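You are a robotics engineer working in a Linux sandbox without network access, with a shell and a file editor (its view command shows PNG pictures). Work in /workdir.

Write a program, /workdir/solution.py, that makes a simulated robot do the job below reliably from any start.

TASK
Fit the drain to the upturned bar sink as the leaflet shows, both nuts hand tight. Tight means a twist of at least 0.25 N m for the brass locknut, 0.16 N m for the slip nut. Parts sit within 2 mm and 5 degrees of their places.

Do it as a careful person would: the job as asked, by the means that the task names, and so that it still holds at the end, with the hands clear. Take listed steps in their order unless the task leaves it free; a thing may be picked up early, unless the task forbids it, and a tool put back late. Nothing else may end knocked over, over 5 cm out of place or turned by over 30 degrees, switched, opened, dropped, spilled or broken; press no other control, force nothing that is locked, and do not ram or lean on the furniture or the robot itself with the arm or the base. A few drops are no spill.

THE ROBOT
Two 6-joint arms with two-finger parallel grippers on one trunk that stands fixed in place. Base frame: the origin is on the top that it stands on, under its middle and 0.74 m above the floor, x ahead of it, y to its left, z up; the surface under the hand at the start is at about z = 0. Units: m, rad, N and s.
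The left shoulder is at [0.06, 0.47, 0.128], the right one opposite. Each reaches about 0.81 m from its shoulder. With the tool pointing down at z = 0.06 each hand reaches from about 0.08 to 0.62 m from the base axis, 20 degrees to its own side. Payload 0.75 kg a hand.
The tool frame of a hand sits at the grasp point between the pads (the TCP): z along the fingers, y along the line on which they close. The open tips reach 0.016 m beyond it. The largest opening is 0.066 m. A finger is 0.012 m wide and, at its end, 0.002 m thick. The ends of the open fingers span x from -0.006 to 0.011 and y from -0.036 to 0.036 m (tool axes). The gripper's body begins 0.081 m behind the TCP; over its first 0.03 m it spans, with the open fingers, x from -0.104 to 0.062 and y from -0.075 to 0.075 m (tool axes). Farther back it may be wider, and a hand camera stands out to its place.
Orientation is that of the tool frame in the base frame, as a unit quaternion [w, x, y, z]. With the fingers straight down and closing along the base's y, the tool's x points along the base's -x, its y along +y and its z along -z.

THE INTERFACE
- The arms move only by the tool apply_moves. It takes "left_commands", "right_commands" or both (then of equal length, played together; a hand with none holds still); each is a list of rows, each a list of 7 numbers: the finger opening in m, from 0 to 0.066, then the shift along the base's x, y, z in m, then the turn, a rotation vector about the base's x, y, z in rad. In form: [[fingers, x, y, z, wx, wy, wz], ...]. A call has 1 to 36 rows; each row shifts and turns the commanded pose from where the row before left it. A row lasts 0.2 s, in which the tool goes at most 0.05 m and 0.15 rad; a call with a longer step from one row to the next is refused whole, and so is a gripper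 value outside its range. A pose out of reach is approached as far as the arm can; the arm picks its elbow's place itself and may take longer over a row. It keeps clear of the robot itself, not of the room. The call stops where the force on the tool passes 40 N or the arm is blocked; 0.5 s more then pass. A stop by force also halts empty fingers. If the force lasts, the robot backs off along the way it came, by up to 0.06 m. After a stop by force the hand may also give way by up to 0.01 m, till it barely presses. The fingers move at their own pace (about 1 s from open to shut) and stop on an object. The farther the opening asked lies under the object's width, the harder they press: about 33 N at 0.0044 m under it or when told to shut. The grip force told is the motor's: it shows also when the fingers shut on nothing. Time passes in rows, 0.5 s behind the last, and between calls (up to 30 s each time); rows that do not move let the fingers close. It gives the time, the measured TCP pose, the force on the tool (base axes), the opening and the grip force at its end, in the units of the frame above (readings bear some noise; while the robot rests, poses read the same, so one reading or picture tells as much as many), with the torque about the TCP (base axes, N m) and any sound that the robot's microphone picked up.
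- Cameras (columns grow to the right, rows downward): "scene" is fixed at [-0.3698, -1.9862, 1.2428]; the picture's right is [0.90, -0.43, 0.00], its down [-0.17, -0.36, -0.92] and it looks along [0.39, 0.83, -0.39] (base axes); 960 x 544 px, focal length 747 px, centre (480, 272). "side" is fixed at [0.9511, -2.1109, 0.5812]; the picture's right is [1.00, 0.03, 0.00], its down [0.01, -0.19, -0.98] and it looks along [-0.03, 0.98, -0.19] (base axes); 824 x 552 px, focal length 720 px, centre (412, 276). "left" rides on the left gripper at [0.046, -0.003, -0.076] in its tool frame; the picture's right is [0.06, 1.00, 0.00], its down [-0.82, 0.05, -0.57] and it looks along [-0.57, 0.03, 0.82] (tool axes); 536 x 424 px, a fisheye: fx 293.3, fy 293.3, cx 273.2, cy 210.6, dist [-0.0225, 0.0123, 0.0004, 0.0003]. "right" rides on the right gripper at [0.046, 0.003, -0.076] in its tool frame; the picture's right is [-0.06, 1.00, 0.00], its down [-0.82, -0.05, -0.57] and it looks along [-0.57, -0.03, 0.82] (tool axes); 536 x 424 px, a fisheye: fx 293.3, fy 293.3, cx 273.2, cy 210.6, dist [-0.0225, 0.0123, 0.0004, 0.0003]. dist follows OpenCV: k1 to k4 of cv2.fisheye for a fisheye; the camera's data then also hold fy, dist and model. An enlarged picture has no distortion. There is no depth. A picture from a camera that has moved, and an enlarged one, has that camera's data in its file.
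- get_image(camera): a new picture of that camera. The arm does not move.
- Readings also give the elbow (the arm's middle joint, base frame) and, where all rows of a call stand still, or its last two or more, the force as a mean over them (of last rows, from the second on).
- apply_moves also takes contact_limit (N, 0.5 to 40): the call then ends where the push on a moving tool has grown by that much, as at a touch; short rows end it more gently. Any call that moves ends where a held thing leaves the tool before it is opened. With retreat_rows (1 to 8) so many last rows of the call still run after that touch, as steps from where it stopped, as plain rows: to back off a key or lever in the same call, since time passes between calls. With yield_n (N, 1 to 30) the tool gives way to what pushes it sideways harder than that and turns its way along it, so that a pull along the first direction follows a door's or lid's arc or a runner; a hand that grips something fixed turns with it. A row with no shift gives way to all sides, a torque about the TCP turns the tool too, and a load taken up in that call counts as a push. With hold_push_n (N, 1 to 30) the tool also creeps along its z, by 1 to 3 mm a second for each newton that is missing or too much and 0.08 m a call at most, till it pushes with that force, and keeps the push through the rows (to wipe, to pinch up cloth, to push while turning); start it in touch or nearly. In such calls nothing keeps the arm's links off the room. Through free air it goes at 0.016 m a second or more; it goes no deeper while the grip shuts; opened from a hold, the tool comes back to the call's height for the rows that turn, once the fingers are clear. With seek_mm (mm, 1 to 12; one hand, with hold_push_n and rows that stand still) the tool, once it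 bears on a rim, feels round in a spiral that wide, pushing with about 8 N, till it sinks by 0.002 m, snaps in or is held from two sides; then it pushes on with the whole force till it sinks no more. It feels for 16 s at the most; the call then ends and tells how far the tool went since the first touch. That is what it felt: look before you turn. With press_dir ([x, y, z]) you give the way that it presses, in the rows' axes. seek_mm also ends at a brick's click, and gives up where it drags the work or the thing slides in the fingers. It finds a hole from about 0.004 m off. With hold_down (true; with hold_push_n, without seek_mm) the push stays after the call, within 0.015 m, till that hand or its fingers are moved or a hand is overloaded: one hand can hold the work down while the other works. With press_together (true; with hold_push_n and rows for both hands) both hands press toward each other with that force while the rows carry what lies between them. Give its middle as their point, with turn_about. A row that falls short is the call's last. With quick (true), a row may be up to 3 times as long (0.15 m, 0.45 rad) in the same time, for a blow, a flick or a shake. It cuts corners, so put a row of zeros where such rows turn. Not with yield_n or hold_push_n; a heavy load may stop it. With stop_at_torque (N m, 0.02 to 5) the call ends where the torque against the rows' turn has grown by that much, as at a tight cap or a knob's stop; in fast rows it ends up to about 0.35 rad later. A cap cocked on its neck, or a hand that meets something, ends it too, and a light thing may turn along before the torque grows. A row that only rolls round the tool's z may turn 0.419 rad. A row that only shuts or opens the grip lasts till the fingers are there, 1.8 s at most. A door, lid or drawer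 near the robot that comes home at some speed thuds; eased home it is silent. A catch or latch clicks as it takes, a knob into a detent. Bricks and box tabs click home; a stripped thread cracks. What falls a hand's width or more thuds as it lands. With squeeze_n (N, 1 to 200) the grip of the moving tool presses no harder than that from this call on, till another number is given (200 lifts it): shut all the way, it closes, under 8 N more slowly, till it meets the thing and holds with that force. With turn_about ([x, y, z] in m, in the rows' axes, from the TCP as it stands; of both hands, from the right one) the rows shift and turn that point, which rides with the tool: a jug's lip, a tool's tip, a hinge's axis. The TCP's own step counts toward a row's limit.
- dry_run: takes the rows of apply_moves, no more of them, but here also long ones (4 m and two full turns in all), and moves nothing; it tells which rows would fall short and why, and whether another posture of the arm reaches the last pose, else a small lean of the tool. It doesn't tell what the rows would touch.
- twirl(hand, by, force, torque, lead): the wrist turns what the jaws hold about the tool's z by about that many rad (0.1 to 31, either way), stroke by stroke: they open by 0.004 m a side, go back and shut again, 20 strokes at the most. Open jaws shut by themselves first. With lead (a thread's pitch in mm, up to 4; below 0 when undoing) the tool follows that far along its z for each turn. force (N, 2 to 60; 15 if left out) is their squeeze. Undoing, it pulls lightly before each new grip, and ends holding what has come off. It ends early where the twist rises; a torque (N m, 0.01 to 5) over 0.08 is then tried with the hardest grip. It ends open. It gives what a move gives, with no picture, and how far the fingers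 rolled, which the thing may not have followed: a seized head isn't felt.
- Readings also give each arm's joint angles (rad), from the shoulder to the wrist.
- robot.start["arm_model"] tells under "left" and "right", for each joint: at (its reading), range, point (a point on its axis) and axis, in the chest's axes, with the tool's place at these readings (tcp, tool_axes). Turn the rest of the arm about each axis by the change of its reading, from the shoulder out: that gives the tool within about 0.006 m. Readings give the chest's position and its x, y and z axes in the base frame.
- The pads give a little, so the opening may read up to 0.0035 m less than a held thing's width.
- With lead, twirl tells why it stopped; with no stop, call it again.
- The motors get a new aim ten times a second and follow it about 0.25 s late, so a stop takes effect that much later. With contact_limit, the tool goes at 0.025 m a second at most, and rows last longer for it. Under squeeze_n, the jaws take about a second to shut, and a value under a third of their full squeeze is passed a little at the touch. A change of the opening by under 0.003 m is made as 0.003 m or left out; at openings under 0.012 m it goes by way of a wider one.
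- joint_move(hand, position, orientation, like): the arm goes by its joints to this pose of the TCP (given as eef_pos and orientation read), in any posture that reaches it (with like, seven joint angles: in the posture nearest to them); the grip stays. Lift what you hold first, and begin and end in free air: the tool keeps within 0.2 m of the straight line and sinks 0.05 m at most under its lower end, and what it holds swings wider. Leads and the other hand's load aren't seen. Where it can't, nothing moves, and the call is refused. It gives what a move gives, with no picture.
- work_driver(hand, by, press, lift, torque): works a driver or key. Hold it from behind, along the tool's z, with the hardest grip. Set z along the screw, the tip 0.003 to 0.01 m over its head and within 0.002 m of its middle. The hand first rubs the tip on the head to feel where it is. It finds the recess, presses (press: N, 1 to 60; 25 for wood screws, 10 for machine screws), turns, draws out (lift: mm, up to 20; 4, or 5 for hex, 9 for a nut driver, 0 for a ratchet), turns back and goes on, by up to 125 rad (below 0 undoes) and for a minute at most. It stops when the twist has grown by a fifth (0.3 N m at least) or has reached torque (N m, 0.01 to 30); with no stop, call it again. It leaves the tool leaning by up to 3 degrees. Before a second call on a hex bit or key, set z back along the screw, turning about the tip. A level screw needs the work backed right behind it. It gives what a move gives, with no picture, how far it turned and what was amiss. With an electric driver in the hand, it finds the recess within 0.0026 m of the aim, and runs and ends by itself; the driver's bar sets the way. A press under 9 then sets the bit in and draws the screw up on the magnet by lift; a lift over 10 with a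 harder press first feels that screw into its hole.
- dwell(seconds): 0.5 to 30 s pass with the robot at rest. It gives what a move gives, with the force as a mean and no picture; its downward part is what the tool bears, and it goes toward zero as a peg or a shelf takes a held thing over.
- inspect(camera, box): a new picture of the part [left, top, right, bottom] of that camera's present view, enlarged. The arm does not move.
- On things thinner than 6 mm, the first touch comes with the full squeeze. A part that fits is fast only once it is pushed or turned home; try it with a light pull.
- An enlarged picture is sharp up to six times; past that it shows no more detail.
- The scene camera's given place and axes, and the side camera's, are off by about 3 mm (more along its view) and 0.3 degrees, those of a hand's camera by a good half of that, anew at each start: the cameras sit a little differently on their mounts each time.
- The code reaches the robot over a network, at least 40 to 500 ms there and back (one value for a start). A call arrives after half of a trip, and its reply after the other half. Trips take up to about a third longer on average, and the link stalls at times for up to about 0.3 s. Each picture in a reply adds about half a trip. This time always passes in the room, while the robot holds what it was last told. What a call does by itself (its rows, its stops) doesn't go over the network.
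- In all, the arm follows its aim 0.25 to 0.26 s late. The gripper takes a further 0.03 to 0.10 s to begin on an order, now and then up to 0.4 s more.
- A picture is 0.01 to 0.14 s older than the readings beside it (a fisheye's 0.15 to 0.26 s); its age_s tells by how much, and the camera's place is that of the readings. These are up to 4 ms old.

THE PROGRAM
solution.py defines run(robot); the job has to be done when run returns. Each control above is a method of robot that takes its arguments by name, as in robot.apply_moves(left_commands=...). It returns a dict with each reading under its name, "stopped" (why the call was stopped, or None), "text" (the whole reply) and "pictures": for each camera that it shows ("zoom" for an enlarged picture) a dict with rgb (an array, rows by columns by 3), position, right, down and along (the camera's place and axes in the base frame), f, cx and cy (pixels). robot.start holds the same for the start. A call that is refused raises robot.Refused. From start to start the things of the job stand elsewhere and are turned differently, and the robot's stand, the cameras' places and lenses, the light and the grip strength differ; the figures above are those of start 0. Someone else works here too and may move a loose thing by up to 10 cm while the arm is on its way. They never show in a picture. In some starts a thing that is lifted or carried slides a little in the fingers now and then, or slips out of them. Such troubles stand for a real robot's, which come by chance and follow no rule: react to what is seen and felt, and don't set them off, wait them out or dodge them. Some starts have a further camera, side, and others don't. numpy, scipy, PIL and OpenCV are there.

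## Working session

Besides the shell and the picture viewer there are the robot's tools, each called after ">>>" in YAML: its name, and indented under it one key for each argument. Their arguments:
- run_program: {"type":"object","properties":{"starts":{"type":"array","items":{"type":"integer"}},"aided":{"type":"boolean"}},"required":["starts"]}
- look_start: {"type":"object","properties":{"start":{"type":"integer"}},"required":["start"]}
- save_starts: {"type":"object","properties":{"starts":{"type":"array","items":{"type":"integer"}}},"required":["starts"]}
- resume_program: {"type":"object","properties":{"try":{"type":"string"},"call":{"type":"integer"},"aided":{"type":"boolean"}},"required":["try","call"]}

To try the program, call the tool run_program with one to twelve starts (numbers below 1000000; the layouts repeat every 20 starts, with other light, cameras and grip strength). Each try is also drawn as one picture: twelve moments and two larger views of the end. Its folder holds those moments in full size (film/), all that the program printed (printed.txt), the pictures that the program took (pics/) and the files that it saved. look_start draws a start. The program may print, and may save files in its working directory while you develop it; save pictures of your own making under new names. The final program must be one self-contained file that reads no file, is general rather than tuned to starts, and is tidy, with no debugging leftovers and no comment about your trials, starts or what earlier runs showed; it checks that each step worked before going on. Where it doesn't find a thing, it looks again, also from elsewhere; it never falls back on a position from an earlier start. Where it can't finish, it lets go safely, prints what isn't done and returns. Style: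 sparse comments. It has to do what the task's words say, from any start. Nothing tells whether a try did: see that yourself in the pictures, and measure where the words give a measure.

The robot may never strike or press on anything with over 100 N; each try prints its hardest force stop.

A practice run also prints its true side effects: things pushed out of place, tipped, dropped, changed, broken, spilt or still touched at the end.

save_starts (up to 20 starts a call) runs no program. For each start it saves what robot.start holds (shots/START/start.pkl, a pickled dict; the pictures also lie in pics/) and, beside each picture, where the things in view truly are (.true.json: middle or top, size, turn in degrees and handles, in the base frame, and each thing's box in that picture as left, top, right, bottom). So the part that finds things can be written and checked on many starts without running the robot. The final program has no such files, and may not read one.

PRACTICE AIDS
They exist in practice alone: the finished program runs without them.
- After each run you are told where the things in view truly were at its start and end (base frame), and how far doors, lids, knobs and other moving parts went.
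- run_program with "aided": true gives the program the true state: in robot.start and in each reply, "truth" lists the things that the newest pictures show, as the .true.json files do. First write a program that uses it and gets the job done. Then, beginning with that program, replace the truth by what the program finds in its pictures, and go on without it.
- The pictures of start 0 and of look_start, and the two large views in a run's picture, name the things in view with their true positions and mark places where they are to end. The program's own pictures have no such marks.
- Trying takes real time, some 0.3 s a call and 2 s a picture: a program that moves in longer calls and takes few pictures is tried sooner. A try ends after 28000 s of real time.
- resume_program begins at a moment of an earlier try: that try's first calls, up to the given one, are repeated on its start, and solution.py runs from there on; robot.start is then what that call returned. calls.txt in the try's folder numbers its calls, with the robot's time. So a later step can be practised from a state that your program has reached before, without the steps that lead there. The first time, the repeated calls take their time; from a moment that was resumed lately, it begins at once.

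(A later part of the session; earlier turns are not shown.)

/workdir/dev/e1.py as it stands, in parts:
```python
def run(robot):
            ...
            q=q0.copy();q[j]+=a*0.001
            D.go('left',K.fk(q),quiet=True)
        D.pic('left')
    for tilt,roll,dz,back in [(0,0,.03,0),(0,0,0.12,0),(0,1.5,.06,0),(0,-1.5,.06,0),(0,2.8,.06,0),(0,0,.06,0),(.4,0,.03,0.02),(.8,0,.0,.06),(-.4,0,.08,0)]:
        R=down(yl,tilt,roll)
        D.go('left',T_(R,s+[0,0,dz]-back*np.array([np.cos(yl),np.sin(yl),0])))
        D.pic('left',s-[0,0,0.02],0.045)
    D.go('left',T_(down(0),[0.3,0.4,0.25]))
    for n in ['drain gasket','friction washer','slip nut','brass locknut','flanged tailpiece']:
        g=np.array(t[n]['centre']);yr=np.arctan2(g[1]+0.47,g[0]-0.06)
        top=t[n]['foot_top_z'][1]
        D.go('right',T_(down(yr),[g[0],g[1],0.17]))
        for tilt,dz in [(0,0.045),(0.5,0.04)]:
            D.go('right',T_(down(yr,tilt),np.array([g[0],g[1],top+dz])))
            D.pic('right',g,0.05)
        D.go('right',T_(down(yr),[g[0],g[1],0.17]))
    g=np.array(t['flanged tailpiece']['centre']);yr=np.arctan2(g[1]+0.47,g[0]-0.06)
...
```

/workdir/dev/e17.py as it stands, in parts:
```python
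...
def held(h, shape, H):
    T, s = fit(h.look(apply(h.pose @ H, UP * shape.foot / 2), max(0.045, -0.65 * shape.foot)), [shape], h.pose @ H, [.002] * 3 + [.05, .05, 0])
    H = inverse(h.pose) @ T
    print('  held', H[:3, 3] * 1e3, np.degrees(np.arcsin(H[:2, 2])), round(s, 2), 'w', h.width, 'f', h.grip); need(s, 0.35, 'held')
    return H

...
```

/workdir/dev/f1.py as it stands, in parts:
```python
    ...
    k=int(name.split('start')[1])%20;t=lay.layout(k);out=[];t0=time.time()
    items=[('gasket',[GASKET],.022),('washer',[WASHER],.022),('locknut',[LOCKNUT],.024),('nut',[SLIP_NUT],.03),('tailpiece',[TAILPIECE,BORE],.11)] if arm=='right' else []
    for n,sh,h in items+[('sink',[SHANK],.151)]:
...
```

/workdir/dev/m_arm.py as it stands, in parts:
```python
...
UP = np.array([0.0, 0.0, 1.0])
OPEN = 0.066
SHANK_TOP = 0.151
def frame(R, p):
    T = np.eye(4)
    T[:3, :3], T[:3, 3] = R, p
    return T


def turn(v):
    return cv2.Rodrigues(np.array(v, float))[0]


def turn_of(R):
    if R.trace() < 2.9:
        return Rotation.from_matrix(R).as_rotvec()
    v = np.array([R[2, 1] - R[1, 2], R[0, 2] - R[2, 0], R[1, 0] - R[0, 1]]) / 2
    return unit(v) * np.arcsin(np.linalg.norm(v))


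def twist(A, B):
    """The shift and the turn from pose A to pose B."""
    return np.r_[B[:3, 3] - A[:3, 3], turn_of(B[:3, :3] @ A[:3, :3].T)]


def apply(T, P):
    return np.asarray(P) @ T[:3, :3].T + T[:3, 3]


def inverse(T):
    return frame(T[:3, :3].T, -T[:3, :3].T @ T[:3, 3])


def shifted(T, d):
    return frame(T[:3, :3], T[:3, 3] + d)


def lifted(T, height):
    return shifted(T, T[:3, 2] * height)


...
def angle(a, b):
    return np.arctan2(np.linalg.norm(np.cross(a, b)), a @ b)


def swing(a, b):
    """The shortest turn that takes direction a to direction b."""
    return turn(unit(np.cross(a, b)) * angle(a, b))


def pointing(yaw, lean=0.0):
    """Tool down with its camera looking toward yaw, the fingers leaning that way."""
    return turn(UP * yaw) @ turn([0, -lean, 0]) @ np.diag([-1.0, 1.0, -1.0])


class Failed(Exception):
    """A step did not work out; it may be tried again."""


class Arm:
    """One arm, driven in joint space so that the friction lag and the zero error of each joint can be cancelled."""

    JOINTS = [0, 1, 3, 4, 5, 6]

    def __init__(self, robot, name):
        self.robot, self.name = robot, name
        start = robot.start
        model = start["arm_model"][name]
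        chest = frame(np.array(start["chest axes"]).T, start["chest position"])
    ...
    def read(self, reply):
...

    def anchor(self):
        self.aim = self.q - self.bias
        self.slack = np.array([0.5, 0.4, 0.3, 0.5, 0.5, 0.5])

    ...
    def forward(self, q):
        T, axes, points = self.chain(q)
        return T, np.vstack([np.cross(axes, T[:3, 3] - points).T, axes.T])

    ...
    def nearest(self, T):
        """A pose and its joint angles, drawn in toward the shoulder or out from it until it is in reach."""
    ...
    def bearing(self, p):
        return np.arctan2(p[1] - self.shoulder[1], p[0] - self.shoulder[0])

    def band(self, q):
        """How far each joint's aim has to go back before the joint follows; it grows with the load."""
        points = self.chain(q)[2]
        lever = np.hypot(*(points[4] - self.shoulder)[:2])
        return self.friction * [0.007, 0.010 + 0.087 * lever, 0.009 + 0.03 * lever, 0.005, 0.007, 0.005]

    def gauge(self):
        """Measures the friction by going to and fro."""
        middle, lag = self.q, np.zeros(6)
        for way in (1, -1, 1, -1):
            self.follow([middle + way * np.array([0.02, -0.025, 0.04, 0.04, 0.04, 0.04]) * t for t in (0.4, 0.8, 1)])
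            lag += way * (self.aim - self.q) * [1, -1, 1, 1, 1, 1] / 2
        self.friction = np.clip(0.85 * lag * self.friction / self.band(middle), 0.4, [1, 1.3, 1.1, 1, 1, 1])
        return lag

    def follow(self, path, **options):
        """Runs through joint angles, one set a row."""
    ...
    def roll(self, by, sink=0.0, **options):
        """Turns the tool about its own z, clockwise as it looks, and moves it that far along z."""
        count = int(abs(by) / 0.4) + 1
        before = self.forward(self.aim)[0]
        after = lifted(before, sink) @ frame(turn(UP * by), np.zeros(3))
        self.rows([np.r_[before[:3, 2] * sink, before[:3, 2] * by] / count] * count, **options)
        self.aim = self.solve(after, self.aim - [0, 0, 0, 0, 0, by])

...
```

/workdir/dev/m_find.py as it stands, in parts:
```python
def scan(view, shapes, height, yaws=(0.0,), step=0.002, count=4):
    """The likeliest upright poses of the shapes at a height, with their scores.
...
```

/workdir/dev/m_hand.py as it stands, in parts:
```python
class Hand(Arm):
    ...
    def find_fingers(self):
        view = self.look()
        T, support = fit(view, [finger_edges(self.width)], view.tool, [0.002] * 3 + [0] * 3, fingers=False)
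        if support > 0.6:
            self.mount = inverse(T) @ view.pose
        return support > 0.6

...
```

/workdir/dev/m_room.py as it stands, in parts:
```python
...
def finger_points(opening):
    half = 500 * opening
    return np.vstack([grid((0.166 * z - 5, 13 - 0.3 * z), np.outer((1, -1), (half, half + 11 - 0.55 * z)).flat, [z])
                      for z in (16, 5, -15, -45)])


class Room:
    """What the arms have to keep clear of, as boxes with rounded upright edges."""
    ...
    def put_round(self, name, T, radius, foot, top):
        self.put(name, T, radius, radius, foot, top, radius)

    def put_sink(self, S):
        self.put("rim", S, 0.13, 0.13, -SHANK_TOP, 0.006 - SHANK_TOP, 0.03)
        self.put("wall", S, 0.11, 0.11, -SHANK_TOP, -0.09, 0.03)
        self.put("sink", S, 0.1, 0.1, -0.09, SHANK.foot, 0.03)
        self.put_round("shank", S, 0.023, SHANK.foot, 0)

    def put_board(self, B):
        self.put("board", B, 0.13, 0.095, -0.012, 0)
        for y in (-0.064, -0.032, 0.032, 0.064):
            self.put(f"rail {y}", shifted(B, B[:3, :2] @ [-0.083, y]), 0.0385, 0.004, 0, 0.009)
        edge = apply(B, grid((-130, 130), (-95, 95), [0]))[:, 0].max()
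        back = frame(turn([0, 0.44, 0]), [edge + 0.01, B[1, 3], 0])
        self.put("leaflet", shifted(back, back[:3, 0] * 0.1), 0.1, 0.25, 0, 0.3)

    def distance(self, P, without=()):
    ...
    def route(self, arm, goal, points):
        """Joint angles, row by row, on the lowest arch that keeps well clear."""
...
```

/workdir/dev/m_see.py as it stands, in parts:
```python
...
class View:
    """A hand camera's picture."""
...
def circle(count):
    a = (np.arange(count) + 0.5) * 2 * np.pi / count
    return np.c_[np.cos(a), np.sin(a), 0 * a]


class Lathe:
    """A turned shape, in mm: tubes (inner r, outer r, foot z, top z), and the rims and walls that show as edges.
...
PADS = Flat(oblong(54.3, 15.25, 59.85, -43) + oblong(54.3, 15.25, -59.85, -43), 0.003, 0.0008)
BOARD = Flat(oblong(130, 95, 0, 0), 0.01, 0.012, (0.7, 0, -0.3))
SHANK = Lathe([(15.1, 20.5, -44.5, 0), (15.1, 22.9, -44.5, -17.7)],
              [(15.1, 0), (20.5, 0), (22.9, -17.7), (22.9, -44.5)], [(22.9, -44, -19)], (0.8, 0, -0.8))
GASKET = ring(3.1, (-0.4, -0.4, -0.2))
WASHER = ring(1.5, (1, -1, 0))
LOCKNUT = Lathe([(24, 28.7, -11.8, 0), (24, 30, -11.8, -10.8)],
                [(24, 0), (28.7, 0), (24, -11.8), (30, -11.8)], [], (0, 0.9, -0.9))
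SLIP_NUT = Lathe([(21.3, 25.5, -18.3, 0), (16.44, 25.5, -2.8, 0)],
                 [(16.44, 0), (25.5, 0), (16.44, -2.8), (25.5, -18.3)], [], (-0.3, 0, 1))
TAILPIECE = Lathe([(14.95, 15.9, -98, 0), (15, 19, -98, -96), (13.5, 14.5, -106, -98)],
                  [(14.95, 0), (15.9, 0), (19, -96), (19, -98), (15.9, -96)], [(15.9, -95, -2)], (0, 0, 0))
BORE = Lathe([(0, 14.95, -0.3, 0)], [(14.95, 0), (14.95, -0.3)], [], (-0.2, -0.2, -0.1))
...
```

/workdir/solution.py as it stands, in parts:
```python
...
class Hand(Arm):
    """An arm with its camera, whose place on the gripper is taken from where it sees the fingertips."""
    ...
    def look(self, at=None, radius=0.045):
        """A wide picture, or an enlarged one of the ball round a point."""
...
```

View /workdir/pics/m.png

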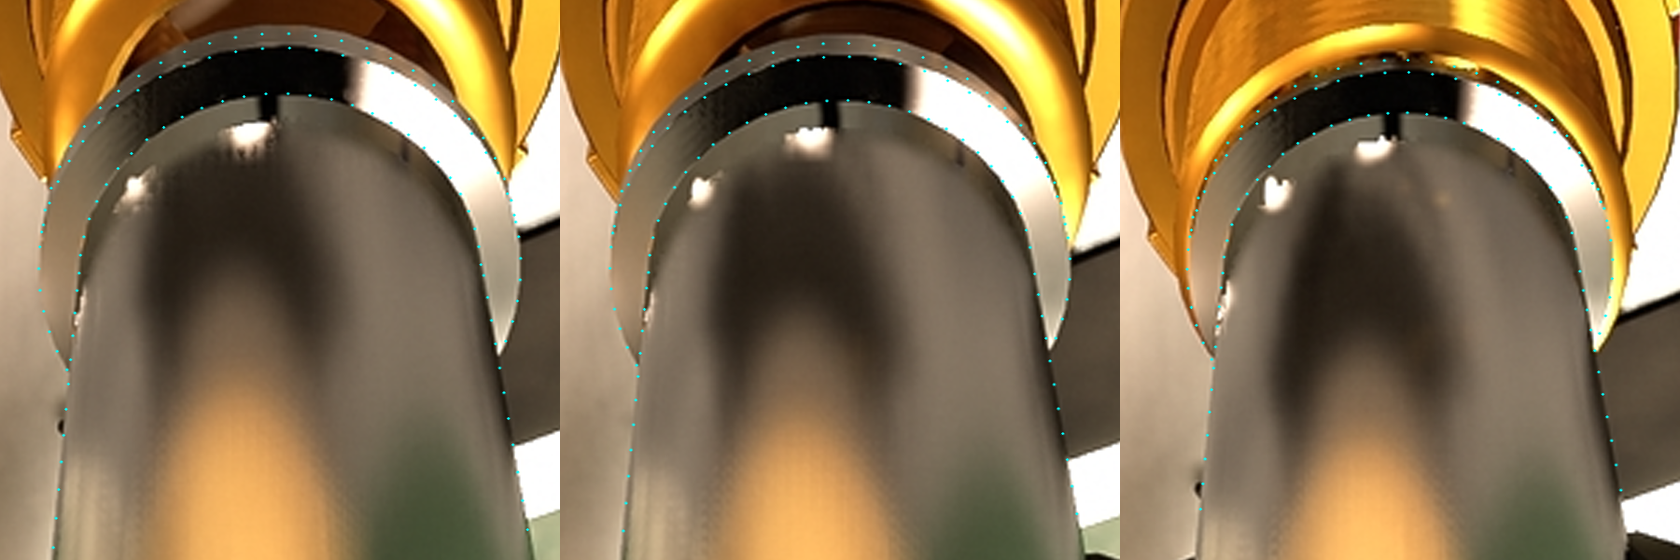

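```bash
cd /workdir/dev; python3 - <<'E'
s=open('m_see.py').read()
a=s.index('TAILPIECE = ');b=s.index('BORE = ')
s=s[:a]+'''TAILPIECE = Lathe([(14.95, 15.9, -98, 0), (15, 19, -99.1, -96), (13.5, 14.5, -108, -99)],
                  [(14.95, 0), (15.9, 0), (19, -96), (19, -99.1), (15.9, -96)], [(15.9, -95, -2)], (0, 0, 0))
'''+s[b:]
open('m_see.py','w').write(s)
s=open('m_arm.py').read()
s=s.replace('''class Failed(Exception):''','''def upright(p, yaw=0.0):
    return frame(turn(UP * yaw), p)


def heading(T):
    return np.arctan2(T[1, 0], T[0, 0])


def tilt(T):
    return angle(T[:3, 2], UP)


class Failed(Exception):''')
s=s.replace('''    def anchor(self):''','''    def rebias(self, bias):
        self.q, self.bias = self.q - self.bias + bias, bias
        self.pose = self.forward(self.q)[0]

    def anchor(self):''')
s=s.replace('''        self.friction = np.clip(0.85 * lag * self.friction / self.band(middle), 0.4, [1, 1.3, 1.1, 1, 1, 1])
        return lag
''','''        self.friction = np.clip(0.85 * lag * self.friction / self.band(middle), 0.4, [1, 1.3, 1.1, 1, 1, 1])
''')
s=s.replace('''def shifted(T, d):''','''def level(T, height):
    return upright([*T[:2, 3], height], heading(T))


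def shifted(T, d):''')
open('m_arm.py','w').write(s)
E
cat > m_job.py <<'E'


class Part:
    """A part, the height of its top over the shank's when it is home, and how it is held.

    The pads meet it `inset` below its top, with the fingertips at `dip`; `lean` is the most that leaves a good view.
    """

    def __init__(self, name, shape, seat, width, inset, dip, lean, opening=OPEN, wall=0.0, squeeze=14, lead=None):
        self.name, self.shape, self.seat, self.width = name, shape, seat, width
        self.inset, self.dip, self.lean, self.opening, self.wall = inset, dip, lean, opening, wall
        self.squeeze, self.lead = squeeze, UP * (shape.foot if lead is None else lead)
        self.pose = None

    def grip(self, T, yaw, lean):
        R = swing(UP, T[:3, 2]) @ pointing(yaw, lean)
        x = 0.003 + 0.002 * lean
        z = 0.016 - (self.dip - self.inset - (0.0083 - x) * np.sin(lean)) / np.cos(lean)
        return frame(R, T[:3, 3] - T[:3, 2] * self.inset - R @ [x, self.wall, z])

    def zoom(self, hand, T):
        return hand.look(apply(T, UP * self.shape.foot / 2), max(0.045, -0.65 * self.shape.foot))


def spread(across, along, tip, yaw=0.0):
    return [across, across, along, tip, tip, yaw]


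class Bench:
    """The two hands and what they know of the workplace."""

    def __init__(self, robot):
        self.left, self.right = Hand(robot, "left"), Hand(robot, "right")
        self.hand, self.room = self.left, Room()
        self.gasket = Part("gasket", GASKET, -0.0414, 0.0058, 0.0015, 0.005, 0.7, opening=0.024, wall=0.0271, squeeze=12)
        self.washer = Part("washer", WASHER, -0.039, 0.059, 0.001, 0.0055, 0.7)
        self.locknut = Part("locknut", LOCKNUT, -0.025, 0.0585, 0.004, 0.009, 0.7, squeeze=20)
        self.tailpiece = Part("tailpiece", TAILPIECE, 0.1, 0.0305, 0.05, 0.06, 0.8, opening=0.05, squeeze=25)
        self.slip_nut = Part("slip nut", SLIP_NUT, 0.005, 0.0495, 0.007, 0.015, 0.62, squeeze=16, lead=-0.0028)
        self.parts = [self.gasket, self.washer, self.locknut, self.tailpiece, self.slip_nut]
        self.sink = self.board = self.held = self.hold = None
        self.stack, self.sights = {}, []

    def use(self, hand):
        if hand is not self.hand:
            self.park()
            self.hand = hand
        return hand

    def park(self):
        self.travel(frame(pointing(0), [0.3, self.hand.shoulder[1], 0.28]))

    def travel(self, goal):
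        points = finger_points(self.hand.width)
        if self.held:
            shape = self.held.shape
            points = np.vstack([points] + [apply(self.hold, circle(8) * shape.radius + UP * z)
                                           for z in np.linspace(shape.foot, shape.top, 3)])
        self.hand.follow(self.room.route(self.hand, goal, points))

    def face(self, point, back, yaw=0.0, lean=0.0):
        """Points the hand at something from some way back, or from as near as it gets."""
        R = pointing(self.hand.bearing(point) + yaw, lean)
        self.travel(self.hand.nearest(frame(R, point - R @ [-0.2 * back, 0, back]))[0])

    def mark(self, part, T):
        part.pose = T
        self.room.solids.pop(part.name, None)
        if T is not None:
            self.room.put_round(part.name, T, part.shape.radius, part.shape.foot, 0)

    def mark_sink(self, S):
        self.sink = level(S, SHANK_TOP)
        self.room.put_sink(self.sink)
        for part, height in self.stack.items():
            self.mark(part, lifted(self.sink, height))

    def around(self, but=None):
        """The shapes that may hide something."""
        found = [(part.shape, part.pose) for part in self.parts if part is not but and part.pose is not None]
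        return found + ([(self.held.shape, self.hand.pose @ self.hold)] if self.held not in (None, but) else [])

    def fit_sink(self, view, S, loose):
        others = [(part.shape, lifted(S, height)) for part, height in self.stack.items()]
        others += [(self.held.shape, self.hand.pose @ self.hold)] if self.held else []
        return fit(view, [PADS, SHANK], S, loose, others)

    def see_sink(self):
        """The sink as the hand sees it from where it is; None if it doesn't."""
        view, S, support = self.hand.look(), None, 0.0
        if self.sink is not None:
            S, support = self.fit_sink(view, self.sink, spread(0.007, 0.006, 0.04, 0.05))
        if support < 0.5:
            yaw = 0.0 if self.sink is None else heading(self.sink)
            for by, (T, _) in product((0, 0.35, -0.35, 0.7, -0.7, 1.05, -1.05, 1.5), scan(view, [SHANK], SHANK_TOP, count=3)):
                T, share = self.fit_sink(view, upright(T[:3, 3], yaw + by), spread(0.005, 0.008, 0.05, 0.12))
                if share > support:
                    S, support = T, share
                if support > 0.6:
                    break
        if support > 0.35:
            S, support = self.fit_sink(self.hand.look(apply(S, -0.03 * UP), 0.09), S, spread(0.002, 0.002, 0.015, 0.015))
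        note("sink", support, None if S is None else S[:3, 3] * 1e3, None if S is None else deg(S[:3, :3]))
        return S if support > 0.4 else None

    def calibrate(self, S):
        """Adds a sight of the sink, which stands level, and solves for the zero errors of all joints."""
        self.sights.append((self.hand, self.hand.q - self.hand.bias, inverse(self.hand.pose) @ S))

        def misfit(x):
            sink = upright([x[12], x[13], SHANK_TOP], x[14])
            errors = [twist(sink, hand.forward(q + (x[:6] if hand is self.left else x[6:12]))[0] @ seen)
                      for hand, q, seen in self.sights]
            return np.r_[(np.array(errors) / ([0.001] * 3 + [0.007] * 3)).ravel(), x[:12] / np.tile([0.025] * 5 + [0.08], 2)]

        known = S if self.sink is None else self.sink
        x = least_squares(misfit, np.r_[self.left.bias, self.right.bias, known[:2, 3], heading(known)], loss="soft_l1", f_scale=2).x
        self.left.rebias(x[:6])
        self.right.rebias(x[6:12])
        self.mark_sink(upright([x[12], x[13], 0], x[14]))
        note("  cal", x[:12] * 1e3, x[12:14] * 1e3, np.degrees(x[14]), misfit(x)[-18:-12])
        self.last_misfit = misfit(x)

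    def prepare(self):
        for hand in (self.right, self.left):
            self.hand = hand
            for _ in range(3):
                if hand.find_fingers():
                    break
                hand.roll(0.5)
            if hand is self.right:
                self.park()
        for x, y in ((0.28, 0.11), (0.36, 0.1), (0.2, 0.1), (0.28, 0.0), (0.3, 0.22)):
            self.face(np.array([x, y, SHANK_TOP]), 0.17)
            S = self.see_sink()
            if S is not None:
                break
        else:
            raise Failed("the sink is not to be seen")
        self.calibrate(S)
        for hand, views in ((self.left, ((0.05, 0, 0), (0.05, 1.2, 0.55), (0.05, 0, 0.55), (0.05, -1.2, 0.55))),
                            (self.right, ((0.12, 0, 0.3), (0.07, 0.3, 0.55), (0.07, -0.3, 0.55)))):
            self.use(hand)
            for k, (back, yaw, lean) in enumerate(views):
                self.face(apply(self.sink, 0.02 * UP), back, yaw, lean)
                if k == 0:
                    hand.gauge()
                S = self.see_sink()
                if S is not None:
                    self.calibrate(S)
        note("misfit", self.last_misfit[:-12].reshape(-1, 6), "friction", self.left.friction, self.right.friction)
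        self.survey()

    def survey(self):
        """Finds the board and the parts."""
        middle = self.sink[:3, 3] * [1, 1, 0] - [0.02, 0.26, 0]
        for dx, dy, yaw in ((0, 0, 0.3), (0.06, 0, 0), (-0.06, -0.05, 0.3), (0, -0.12, 0)):
            self.face(middle + [dx, dy, 0], 0.27, yaw)
            view = self.hand.look()
            if self.board is None:
                for T, _ in scan(view, [BOARD], 0.012, np.arange(0, np.pi, 0.08), 0.006, count=2):
                    T, support = fit(view, [BOARD], T, spread(0.006, 0.003, 0.015, 0.05))
                    note("board", support, T[:3, 3] * 1e3, deg(T[:3, :3]))
                    if support > 0.6:
                        self.board = upright([*T[:2, 3], 0.012], np.arctan(T[1, 0] / T[0, 0]))
                        self.room.put_board(self.board)
                        middle = self.board[:3, 3]
                        break
            for part in self.parts:
                if part.pose is None:
                    self.spot(part, view)
            if self.board is not None and all(part.pose is not None for part in self.parts):
                return
        if self.board is None:
            raise Failed("the board is not to be seen")

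    def refit(self, part, view, T, across, along):
        """Fits a part as it was thought to lie, and else as if it had tipped."""
        others = self.around(part)
        T1, support = fit(view, [part.shape], T, spread(across, along, 0.03), others)
        if support < 0.62 and part is not self.tailpiece:
            for way in ((0, 0, 0), *circle(4) * 0.3):
                guess = frame(turn(way), T[:3, 3])
                T2, share = fit(view, [part.shape], guess, spread(across + 0.001, along + 0.002, 0.1), others)
                if share > support + 0.08:
                    T1, support = T2, share - 0.04
        return T1, support

    def spot(self, part, view, floor=0.01):
        """Looks for a part all over a wide picture, and makes sure of it in an enlarged one."""
        shapes = [TAILPIECE, BORE] if part is self.tailpiece else [part.shape]
        for T, score in scan(view, shapes, floor - part.shape.foot + 0.003):
            sight = np.linspace(view.eye, apply(T, UP * (part.shape.foot + 0.015)), 40)
            if score < 0.4 or self.room.distance(sight, [other.name for other in self.parts]).min() < -0.005:
                continue
            T, support = fit(view, [part.shape], T, spread(0.004, 0.007, 0.03), self.around(part))
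            T, support = self.refit(part, part.zoom(self.hand, T), T, 0.002, 0.004)
            note("spot", part.name, score, support, T[:3, 3] * 1e3, np.degrees(tilt(T)), "err", err(part, T))
            if support > 0.5:
                self.mark(part, T)
                return True
        return False
E
cat > d_log.py <<'E'


import pickle, time
np.set_printoptions(precision=1, suppress=True, linewidth=250)
LOG, TRUTH, TEXT, STATE = [], {}, [], dict(calls=0, t=0)
def truth_of(reply):
    return {t['name'].split()[-1]: t for t in reply.get('truth', [])}
def note(*a):
    TEXT.append(f"[{STATE['calls']} L{len(LOG)} {STATE['t']:.0f}s] " + ' '.join(f'{x:.2f}' if isinstance(x, float) else str(x) for x in a))
class Spy:
    def __init__(self, robot):
        self.robot, self.start, self.Refused = robot, robot.start, robot.Refused
        TRUTH.update(truth_of(robot.start))
        for h in ('left', 'right'):
            if h not in self.start['pictures']:
                r = robot.get_image(camera=h); self.start['pictures'][h] = r['pictures'][h]; TRUTH.update(truth_of(r))
    def __getattr__(self, name):
        f = getattr(self.robot, name)
        def g(**k):
            r = f(**k)
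            TRUTH.update(truth_of(r)); STATE['calls'] += 1; STATE['t'] = r.get('time_s', STATE['t'])
            LOG.append(('call', name, k, {a: b for a, b in r.items() if a not in ('pictures', 'truth')}))
            if r.get('stopped'): note('STOP', r['stopped'])
            return r
        return g
_fit = fit
def fit(view, shapes, guess, spread, others=(), fingers=True, search=True):
    T, s = _fit(view, shapes, guess, spread, others, fingers, search)
    LOG.append(('fit', [(type(x).__name__, vars(x)) for x in shapes], guess, list(spread), [(vars(x), P) for x, P in others], T, s, view.n))
    return T, s
_view = View.__init__
def _init(self, picture, tool, mount, width):
    _view(self, picture, tool, mount, width)
    self.n = len(LOG)
    p = dict(picture); p['rgb'] = cv2.imencode('.jpg', picture['rgb'], [cv2.IMWRITE_JPEG_QUALITY, 97, cv2.IMWRITE_JPEG_SAMPLING_FACTOR, cv2.IMWRITE_JPEG_SAMPLING_FACTOR_444])[1]
    LOG.append(('view', p, tool.copy(), mount.copy(), width, dict(TRUTH)))
View.__init__ = _init
def deg(R): return np.degrees(turn_of(R))
def tr(name):
    t = TRUTH.get(name.split()[-1]); return t and (t['centre'], t['foot_top_z'], t['tilt'])
def err(part, T):
    t = TRUTH.get(part.name.split()[-1])
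    return t and ((apply(T, UP * part.shape.foot / 2) - t['centre']) * 1e3, t['tilt'])
def main(job):
    def run(robot):
        t0 = time.time()
        try: job(Spy(robot))
        except Failed as e: print('FAILED', e)
        finally:
            pickle.dump(LOG, open('log.pkl', 'wb')); open('trace.txt', 'w').write('\n'.join(TEXT) + '\n')
            print('real', round(time.time() - t0), 'cpu', round(time.process_time()), 'pictures', sum(e[0] == 'view' for e in LOG))
    return run
E
cat > build.sh <<'E'
#!/bin/bash
# build.sh EXP : modules + dev logging + experiment -> solution.py
cd /workdir/dev; cat $(for m in m_arm m_see m_find m_hand m_room m_job m_fit; do [ -f $m.py ] && echo $m.py; done) d_log.py $1.py > ../solution.py; python3 -m py_compile ../solution.py
E
cat > e21.py <<'E'


def job(robot):
    b = Bench(robot); b.prepare()
    note('truth sink', tr('sink'), TRUTH['sink']['yaw'], tr('board'))
run = main(job)
E
./build.sh e21
```

```text
(no output)
```

>>> run_program:
  starts: [23,8,5]
  aided: true

```text
start 23: the program ran to its end; ended at 59 s after 43 calls; force stops 0; side effects: none; picture: runs/035_start23/film.png
truly, at the start (base frame, m): drain gasket middle [0.194, -0.105, 0.023], turned -78.0 degrees; friction washer middle [0.213, -0.199, 0.022], turned -78.0 degrees; flanged tailpiece middle [0.373, -0.116, 0.058], turned -78.0 degrees; brass locknut middle [0.372, -0.044, 0.019], turned 84.0 degrees; slip nut middle [0.314, -0.216, 0.022], turned 168.0 degrees; drain parts board middle [0.285, -0.135, 0.01], turned -78.0 degrees; sink drain leaflet middle [0.546, -0.107, 0.133], turned -91.0 degrees; upturned bar sink middle [0.302, 0.14, 0.076], turned -90.0 degrees; screen panel middle [0.81, 0.37, 0.149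], turned -90.0 degrees
truly, at the end (base frame, m): drain gasket middle [0.194, -0.105, 0.023], turned -78.0 degrees; friction washer middle [0.213, -0.199, 0.022], turned -78.0 degrees; flanged tailpiece middle [0.373, -0.116, 0.058], turned -78.0 degrees; brass locknut middle [0.372, -0.044, 0.019], turned 84.0 degrees; slip nut middle [0.314, -0.216, 0.022], turned 168.0 degrees; drain parts board middle [0.285, -0.135, 0.01], turned -78.0 degrees; sink drain leaflet middle [0.546, -0.107, 0.133], turned -91.0 degrees; upturned bar sink middle [0.302, 0.14, 0.076], turned -90.0 degrees
real 60 cpu 6 pictures 26

start 8: the program ran to its end; ended at 67 s after 47 calls; force stops 0; side effects: none; picture: runs/035_start8/film.png
truly, at the start (base frame, m): drain gasket middle [0.17, -0.113, 0.023], turned -92.0 degrees; friction washer middle [0.166, -0.209, 0.022], turned -92.0 degrees; flanged tailpiece middle [0.341, -0.169, 0.058], turned -92.0 degrees; brass locknut middle [0.37, -0.261, 0.015], turned -15.0 degrees; slip nut middle [0.37, -0.095, 0.022], turned 117.0 degrees; sink drain leaflet middle [0.522, -0.2, 0.133], turned -90.0 degrees; drain parts board middle [0.251, -0.165, 0.01], turned -92.0 degrees
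truly, at the end (base frame, m): drain gasket middle [0.17, -0.113, 0.023], turned -92.0 degrees; friction washer middle [0.166, -0.209, 0.022], turned -92.0 degrees; flanged tailpiece middle [0.341, -0.169, 0.058], turned -92.0 degrees; brass locknut middle [0.37, -0.261, 0.015], turned -15.0 degrees; slip nut middle [0.37, -0.095, 0.022], turned 117.0 degrees; drain parts board middle [0.251, -0.165, 0.01], turned -92.0 degrees; sink drain leaflet middle [0.522, -0.2, 0.133], turned -90.0 degrees; upturned bar sink middle [0.252, 0.09, 0.076], turned -90.0 degrees
real 68 cpu 7 pictures 29

start 5: the program ran to its end; ended at 63 s after 43 calls; force stops 0; side effects: none; picture: runs/035_start5/film.png
truly, at the start (base frame, m): drain gasket middle [0.126, -0.092, 0.023], turned -85.0 degrees; friction washer middle [0.135, -0.187, 0.022], turned -85.0 degrees; flanged tailpiece middle [0.303, -0.123, 0.058], turned -85.0 degrees; brass locknut middle [0.201, -0.069, 0.019], turned -4.0 degrees; slip nut middle [0.319, -0.229, 0.018], turned 13.0 degrees; sink drain leaflet middle [0.47, -0.151, 0.133], turned -89.0 degrees; screen panel middle [0.71, 0.37, 0.149], turned -90.0 degrees; drain parts board middle [0.213, -0.132, 0.01], turned -85.0 degrees; rough butcher block middle [0.77, -0.36, 0.155], turned -90.0 degrees; upturned bar sink middle [0.202, 0.14, 0.076], turned -90.0 degrees
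truly, at the end (base frame, m): drain gasket middle [0.126, -0.092, 0.023], turned -85.0 degrees; friction washer middle [0.135, -0.187, 0.022], turned -85.0 degrees; flanged tailpiece middle [0.303, -0.123, 0.058], turned -85.0 degrees; brass locknut middle [0.201, -0.069, 0.019], turned -4.0 degrees; slip nut middle [0.319, -0.229, 0.018], turned 13.0 degrees; drain parts board middle [0.213, -0.132, 0.01], turned -85.0 degrees; sink drain leaflet middle [0.47, -0.151, 0.133], turned -89.0 degrees; upturned bar sink middle [0.202, 0.14, 0.076], turned -90.0 degrees; screen panel middle [0.71, 0.37, 0.149], turned -90.0 degrees
real 61 cpu 6 pictures 26
```

```bash
cd /workdir; for s in 23 8 5; do cut -c1-200 runs/035_start$s/trace.txt; echo; done
```

```text
[6 L16 7s] sink 0.78 [308.9 129.3 153.9] [-1.5 -2.2  0.9]
[6 L16 7s]   cal [-0.  -1.2  7.  18.7 34.  -2.8  0.  -0.  -0.   0.  -0.  -0. ] [295.9 137.8] 0.37 [-0.   0.  -0.1 -0.2 -0.4 -0. ]
[13 L27 15s] sink 0.73 [295.2 137.6 149.9] [ 0.  -0.3  0.1]
[13 L27 15s]   cal [-0.  -0.8  4.4 22.  37.8 -9.1  0.  -0.  -0.   0.   0.  -0. ] [294.4 137.5] -0.13 [-0.1 -0.  -0.4 -0.  -0.3 -0.2]
[16 L34 19s] sink 0.78 [293.3 136.  150.4] [-0.6  0.  -0.5]
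[16 L34 19s]   cal [ -0.   -7.3  12.2  21.9  38.8 -21.3  -0.    0.    0.   -0.    0.    0. ] [292.9 139.1] -0.90 [-0.1 -0.7 -0.4 -0.2  0.4 -0.3]
[19 L41 24s] sink 0.78 [291.8 140.4 149.5] [ 0.2 -0.2 -1. ]
[19 L41 24s]   cal [ -0.    0.3   1.3  23.5  42.2 -18.8  -0.    0.    0.    0.   -0.   -0. ] [293.3 137.4] -0.75 [-0.3  0.8 -0.4  0.3 -0.1 -0.2]
[22 L48 28s] sink 0.76 [294.3 137.8 149.7] [ 0.3 -0.2 -1. ]
[22 L48 28s]   cal [  0.   -3.2   4.7  25.   42.3 -19.1  -0.    0.   -0.   -0.    0.   -0. ] [292.6 138.1] -0.82 [ 0.7 -0.1 -0.8  0.5 -0.5 -0.4]
[30 L60 44s] sink 0.81 [282.5 138.5 158.4] [2.4 6.8 1.3]
[30 L60 44s]   cal [ -20.7   -1.1    2.3   25.    42.5  -16.    51.8   25.4  -10.6 -134.1  -18.4   27.3] [299.9 142.4] 0.57 [ 0.1 -0.3 -0.   0.6  0.8  0.5]
[33 L67 47s] sink 0.74 [301.  141.6 148.3] [0.3 0.3 0.6]
[33 L67 47s]   cal [ -17.1    0.3    0.7   25.1   42.6  -13.4   54.8   21.5   -9.6 -136.8  -14.1   29.5] [298.9 141.2] 0.53 [ 0.3 -0.3 -1.3  0.4  0.7  0.3]
[36 L74 50s] sink 0.80 [297.9 141.7 150.7] [0.3 0.1 0.6]
[36 L74 50s]   cal [ -17.3    0.8   -0.    25.1   42.6  -12.2   53.4   23.   -13.2 -136.2  -11.    26. ] [299.1 141. ] 0.62 [-0.5  0.3 -0.1  0.4  0.2  0.1]
[36 L74 50s] misfit [[-0.1  0.3  0.8 -0.2  0.6  0.2]
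 [ 0.2  0.1  0.2 -0.   0.2 -0. ]
 [-0.6 -1.  -0.3 -1.1  0.5 -0.2]
 [-0.5  0.8 -0.  -0.2  0.4 -0.3]
 [ 1.   0.3 -0.9  0.8 -0.1 -0.7]
 [-0.  -0.4  1.4  0.2  0.6  0.5]
 [ 0.7 -0.5 -1.2  0.3  0.6  0.5]
 [-0.5  0.3 -0.1  0.4  0.2  0.1]] friction [0.4 0.6 0.7 1.  1.  0.5] [0.4 0.6 0.4 1.  1.  1. ]
[38 L78 54s] board 0.87 [ 286.1 -132.5   12.1] [  -0.5    0.2 -167.7]
[39 L82 54s] spot gasket 0.95 0.84 [ 195.4 -102.4   23.5] 0.76 err (array([ 1.4,  2.6, -1.1]), 0)
[40 L86 54s] spot washer 0.82 0.87 [ 215.9 -196.2   20.4] 0.67 err (array([ 2.9,  2.8, -2.4]), 0)
[41 L90 54s] spot locknut 0.91 0.72 [373.8 -39.4  22.7] 0.68 err (array([ 1.7,  4.7, -2.2]), 0)
[42 L94 54s] spot tailpiece 0.48 0.61 [ 374.8 -113.   111.3] 0.60 err (array([ 1.5,  3.5, -0.7]), 0)
[43 L103 54s] spot slip nut 0.86 0.60 [ 317.  -211.7   28.3] 0.97 err (array([ 2.8,  4.3, -2.8]), 0)
[43 L103 54s] truth sink ([0.302, 0.14, 0.076], [0.0, 0.151], 0) -90.00 ([0.285, -0.135, 0.01], [0.0, 0.02], 0)

[6 L16 6s] sink 0.91 [266.6  98.  146.9] [ 3.2 -3.1 -1.8]
[6 L16 6s]   cal [ -0.   -1.1  -3.8  77.2 -12.1  -1.    0.    0.    0.   -0.    0.   -0. ] [245.1  79.6] -3.46 [-0.   0.   0.   0.4 -0.4 -0. ]
[13 L27 15s] sink 0.86 [246.   80.6 150.1] [ 0.3 -0.  -3.4]
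[13 L27 15s]   cal [ -0.   -1.3  -5.1  77.3 -12.3  26.8   0.   -0.   -0.   -0.   -0.   -0. ] [246.3  79.5] -1.86 [-0.1  0.1 -0.4  0.3 -0.1  0. ]
[16 L34 19s] sink 0.84 [246.4  82.2 149.6] [ 0.3  0.5 -1.8]
[16 L34 19s]   cal [  0.    3.7 -13.3  72.2  -8.8  33.2   0.    0.    0.    0.    0.   -0. ] [248.1  79.8] -1.43 [-0.4  1.2 -0.2  0.3  0.4  0. ]
[19 L41 24s] sink 0.85 [247.1  80.3 152. ] [ 0.1 -0.2 -1.4]
[19 L41 24s]   cal [ -0.    3.3 -12.4  72.8  -7.8  35.8   0.    0.   -0.    0.   -0.   -0. ] [247.6  80.4] -1.26 [-0.8  0.4  0.6  0.3 -0.1  0.1]
[22 L48 28s] sink 0.80 [246.4  80.6 151.7] [ 0.2 -0.3 -1.1]
[22 L48 28s]   cal [ -0.    6.4 -16.   73.6  -7.1  35.8  -0.    0.   -0.    0.   -0.    0. ] [247.5  79.6] -1.23 [-0.7  0.3  0.6  0.5 -0.7  0.3]
[30 L61 46s] sink 0.79 [233.9 100.5 163. ] [ 5.1  6.7 -2.4]
[30 L61 46s]   cal [ -19.7    7.8  -17.9   73.6   -6.8   37.5   23.1    9.5    5.  -119.9   20.6  -66.3] [255.4  82.9] 0.00 [ 0.1 -0.2 -0.1  0.9  0.5  0.2]
[33 L68 50s] sink 0.67 [255.3  82.3 151.2] [ 0.6  0.  -0.3]
[33 L68 50s]   cal [ -16.7    7.9  -18.    73.6   -6.8   37.5   26.2   11.7    0.1 -123.3   27.4  -62.5] [254.3  82.3] -0.17 [-0.3 -0.  -0.1  0.7  0.2 -0.1]
[36 L75 53s] sink 0.72 [253.8  83.  150.9] [ 0.   0.2 -0.3]
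[36 L75 53s]   cal [ -16.1    8.1  -18.3   73.6   -6.8   37.7   26.    10.2    2.1 -123.4   26.9  -63.6] [254.1  82.1] -0.19 [-0.3  0.4 -0.   0.   0.3 -0.3]
[36 L75 53s] misfit [[ 1.  -0.3  0.2  1.  -0.5 -0.2]
 [ 0.2 -1.1 -0.5  0.6 -0.3 -0.2]
 [-0.2  1.  -0.7  0.1  0.6 -0. ]
 [-0.4  0.2  0.9  0.1  0.2 -0. ]
 [-0.6  0.4  0.6  0.6 -0.6  0.2]
 [ 0.6 -0.3 -0.   0.3  0.4  0.5]
 [-0.2 -0.3 -0.1  0.7  0.1  0.1]
 [-0.3  0.4 -0.   0.   0.3 -0.3]] friction [0.9 0.7 0.8 1.  0.4 1. ] [0.5 0.7 0.4 1.  1.  0.8]
[38 L79 57s] board 0.91 [ 247.  -171.9   11.6] [  0.6  -0.3 177.4]
[39 L83 57s] spot gasket 0.97 0.82 [ 167.9 -118.7   23.2] 0.70 err (array([-2.1, -5.7, -1.4]), 0)
[40 L87 57s] spot washer 0.91 0.78 [ 163.5 -215.1   20.6] 0.90 err (array([-2.5, -6.1, -2.1]), 0)
[41 L96 57s] spot locknut 0.53 0.62 [ 369.  -268.2   17.4] 16.10 err (array([-2. , -5.9, -3.3]), 16)
[42 L100 57s] spot tailpiece 0.59 0.21 [ 310.  -268.1  121.8] 3.63 err (array([-29. , -96.3,   9.9]), 0)
[43 L104 57s] spot tailpiece 0.50 0.20 [ 168.  -134.   114.2] 5.94 err (array([-176.9,   39. ,    2.5]), 0)
[44 L108 57s] spot slip nut 0.69 0.70 [ 368.4 -100.8   28.7] 0.57 err (array([-1.7, -5.8, -2.4]), 0)
[47 L115 65s] spot tailpiece 0.71 0.68 [ 340.3 -175.8  107.8] 0.49 err (array([-1.2, -6.7, -4.2]), 0)
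[47 L115 65s] truth sink ([0.252, 0.09, 0.076], [0.0, 0.151], 0) -90.00 ([0.251, -0.165, 0.01], [0.0, 0.02], 0)

[6 L16 6s] sink 0.85 [205.8 134.  148.9] [ 0.6 -1.4  4. ]
[6 L16 6s]   cal [ 0.  -1.8  0.2 26.7  5.1  1.3 -0.   0.  -0.  -0.   0.   0. ] [196.8 131.5] 3.56 [-0.   0.  -0.   0.1 -0.3  0. ]
[13 L27 15s] sink 0.80 [195.5 135.1 149.8] [-0.4 -0.   3.6]
[13 L27 15s]   cal [ -0.    3.9  -9.6  26.2  12.2 -67.2   0.   -0.   -0.   -0.   -0.    0. ] [196.7 135.5] -0.31 [-0.3  0.2 -0.4  0.  -0.1  0.1]
[16 L34 20s] sink 0.80 [196.6 135.5 149.4] [ 0.1  0.2 -0.3]
[16 L34 20s]   cal [ -0.    4.5 -11.7  23.8  14.3 -61.7  -0.    0.    0.    0.   -0.    0. ] [197.2 135.6] 0.03 [-0.1 -0.2 -0.8 -0.2  0.1  0. ]
[19 L41 24s] sink 0.84 [196.6 137.2 152.4] [0.2 0.2 0.1]
[19 L41 24s]   cal [  0.    1.   -7.   23.6  13.2 -64.8  -0.    0.   -0.   -0.    0.   -0. ] [196.8 137. ] -0.12 [-0.6  1.2  0.7  0.6  0.2  0.2]
[22 L48 29s] sink 0.82 [198.1 139.7 151.6] [ 0.2 -0.1 -0. ]
[22 L48 29s]   cal [ -0.2  -3.2  -2.1  23.9  13.  -67.9   0.    0.    0.    0.    0.   -0. ] [196.5 138.8] -0.25 [ 0.6  1.9  0.6  0.3 -0.2  0.3]
[30 L60 46s] sink 0.75 [210.2 129.6 148.2] [-2.2 -0.4 -1.6]
[30 L60 46s]   cal [-13.8  -4.3  -0.8  23.8  12.8 -68.9   4.6   0.9   2.5  23.7 -31.2 -23.2] [200.9 141. ] 0.48 [ 0.   0.2  0.2 -1.2 -0.  -0.1]
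[33 L67 49s] sink 0.56 [200.5 140.5 150.2] [-0.5  0.3  0.7]
[33 L67 49s]   cal [-20.5  -4.1  -1.1  23.8  12.9 -68.2  -0.6   4.9  -3.6  27.3 -32.2 -34.8] [203.1 141.9] 0.90 [ 0.2 -0.3 -0.2 -0.6  0.2  0.2]
[36 L74 53s] sink 0.70 [202.  142.6 151.3] [-0.6 -0.   0.7]
[36 L74 53s]   cal [-19.2  -4.6  -0.6  23.8  12.8 -68.8  -0.8   1.9   1.8  28.1 -35.9 -33.8] [202.6 141.9] 0.78 [-0.8  0.4  0.2 -1.2  0.1 -0.2]
[36 L74 53s] misfit [[-0.  -1.   1.2  0.6 -0.4 -0.2]
 [-0.5 -0.5 -0.   0.3 -0.4 -0.1]
 [ 0.9 -0.8 -1.   0.5  0.1 -0.1]
 [-0.8  0.7 -0.   0.8 -0.   0.2]
 [ 0.4  1.8  0.6  0.3 -0.3  0.3]
 [ 0.2  0.5  0.6 -0.6 -0.1 -0. ]
 [ 0.6 -0.7 -0.2 -0.4  0.4  0.2]
 [-0.8  0.4  0.2 -1.2  0.1 -0.2]] friction [0.4 0.6 0.7 1.  1.  0.8] [0.6 0.4 0.4 1.  1.  1. ]
[38 L78 56s] board 0.88 [ 216.9 -128.3   11.3] [  -0.1    0.4 -173.8]
[39 L82 56s] spot gasket 0.97 0.79 [129.6 -88.6  21.5] 0.46 err (array([ 3.6,  3.4, -3.1]), 0)
[40 L86 56s] spot washer 0.95 0.82 [ 139.6 -184.3   19.8] 0.87 err (array([ 4.6,  2.7, -3. ]), 0)
[41 L90 56s] spot locknut 0.82 0.70 [204.3 -64.4  22.6] 0.73 err (array([ 3.2,  4.6, -2.3]), 0)
[42 L94 56s] spot tailpiece 0.74 0.61 [ 306.9 -117.4  108.8] 0.24 err (array([ 3.7,  5.4, -3.2]), 0)
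[43 L103 56s] spot slip nut 0.79 0.68 [ 324.1 -226.2   24.8] 22.02 err (array([ 4.7,  6.2, -1.7]), 21)
[43 L103 56s] truth sink ([0.202, 0.14, 0.076], [0.0, 0.151], 0) -90.00 ([0.213, -0.132, 0.01], [0.0, 0.02], 0)
```

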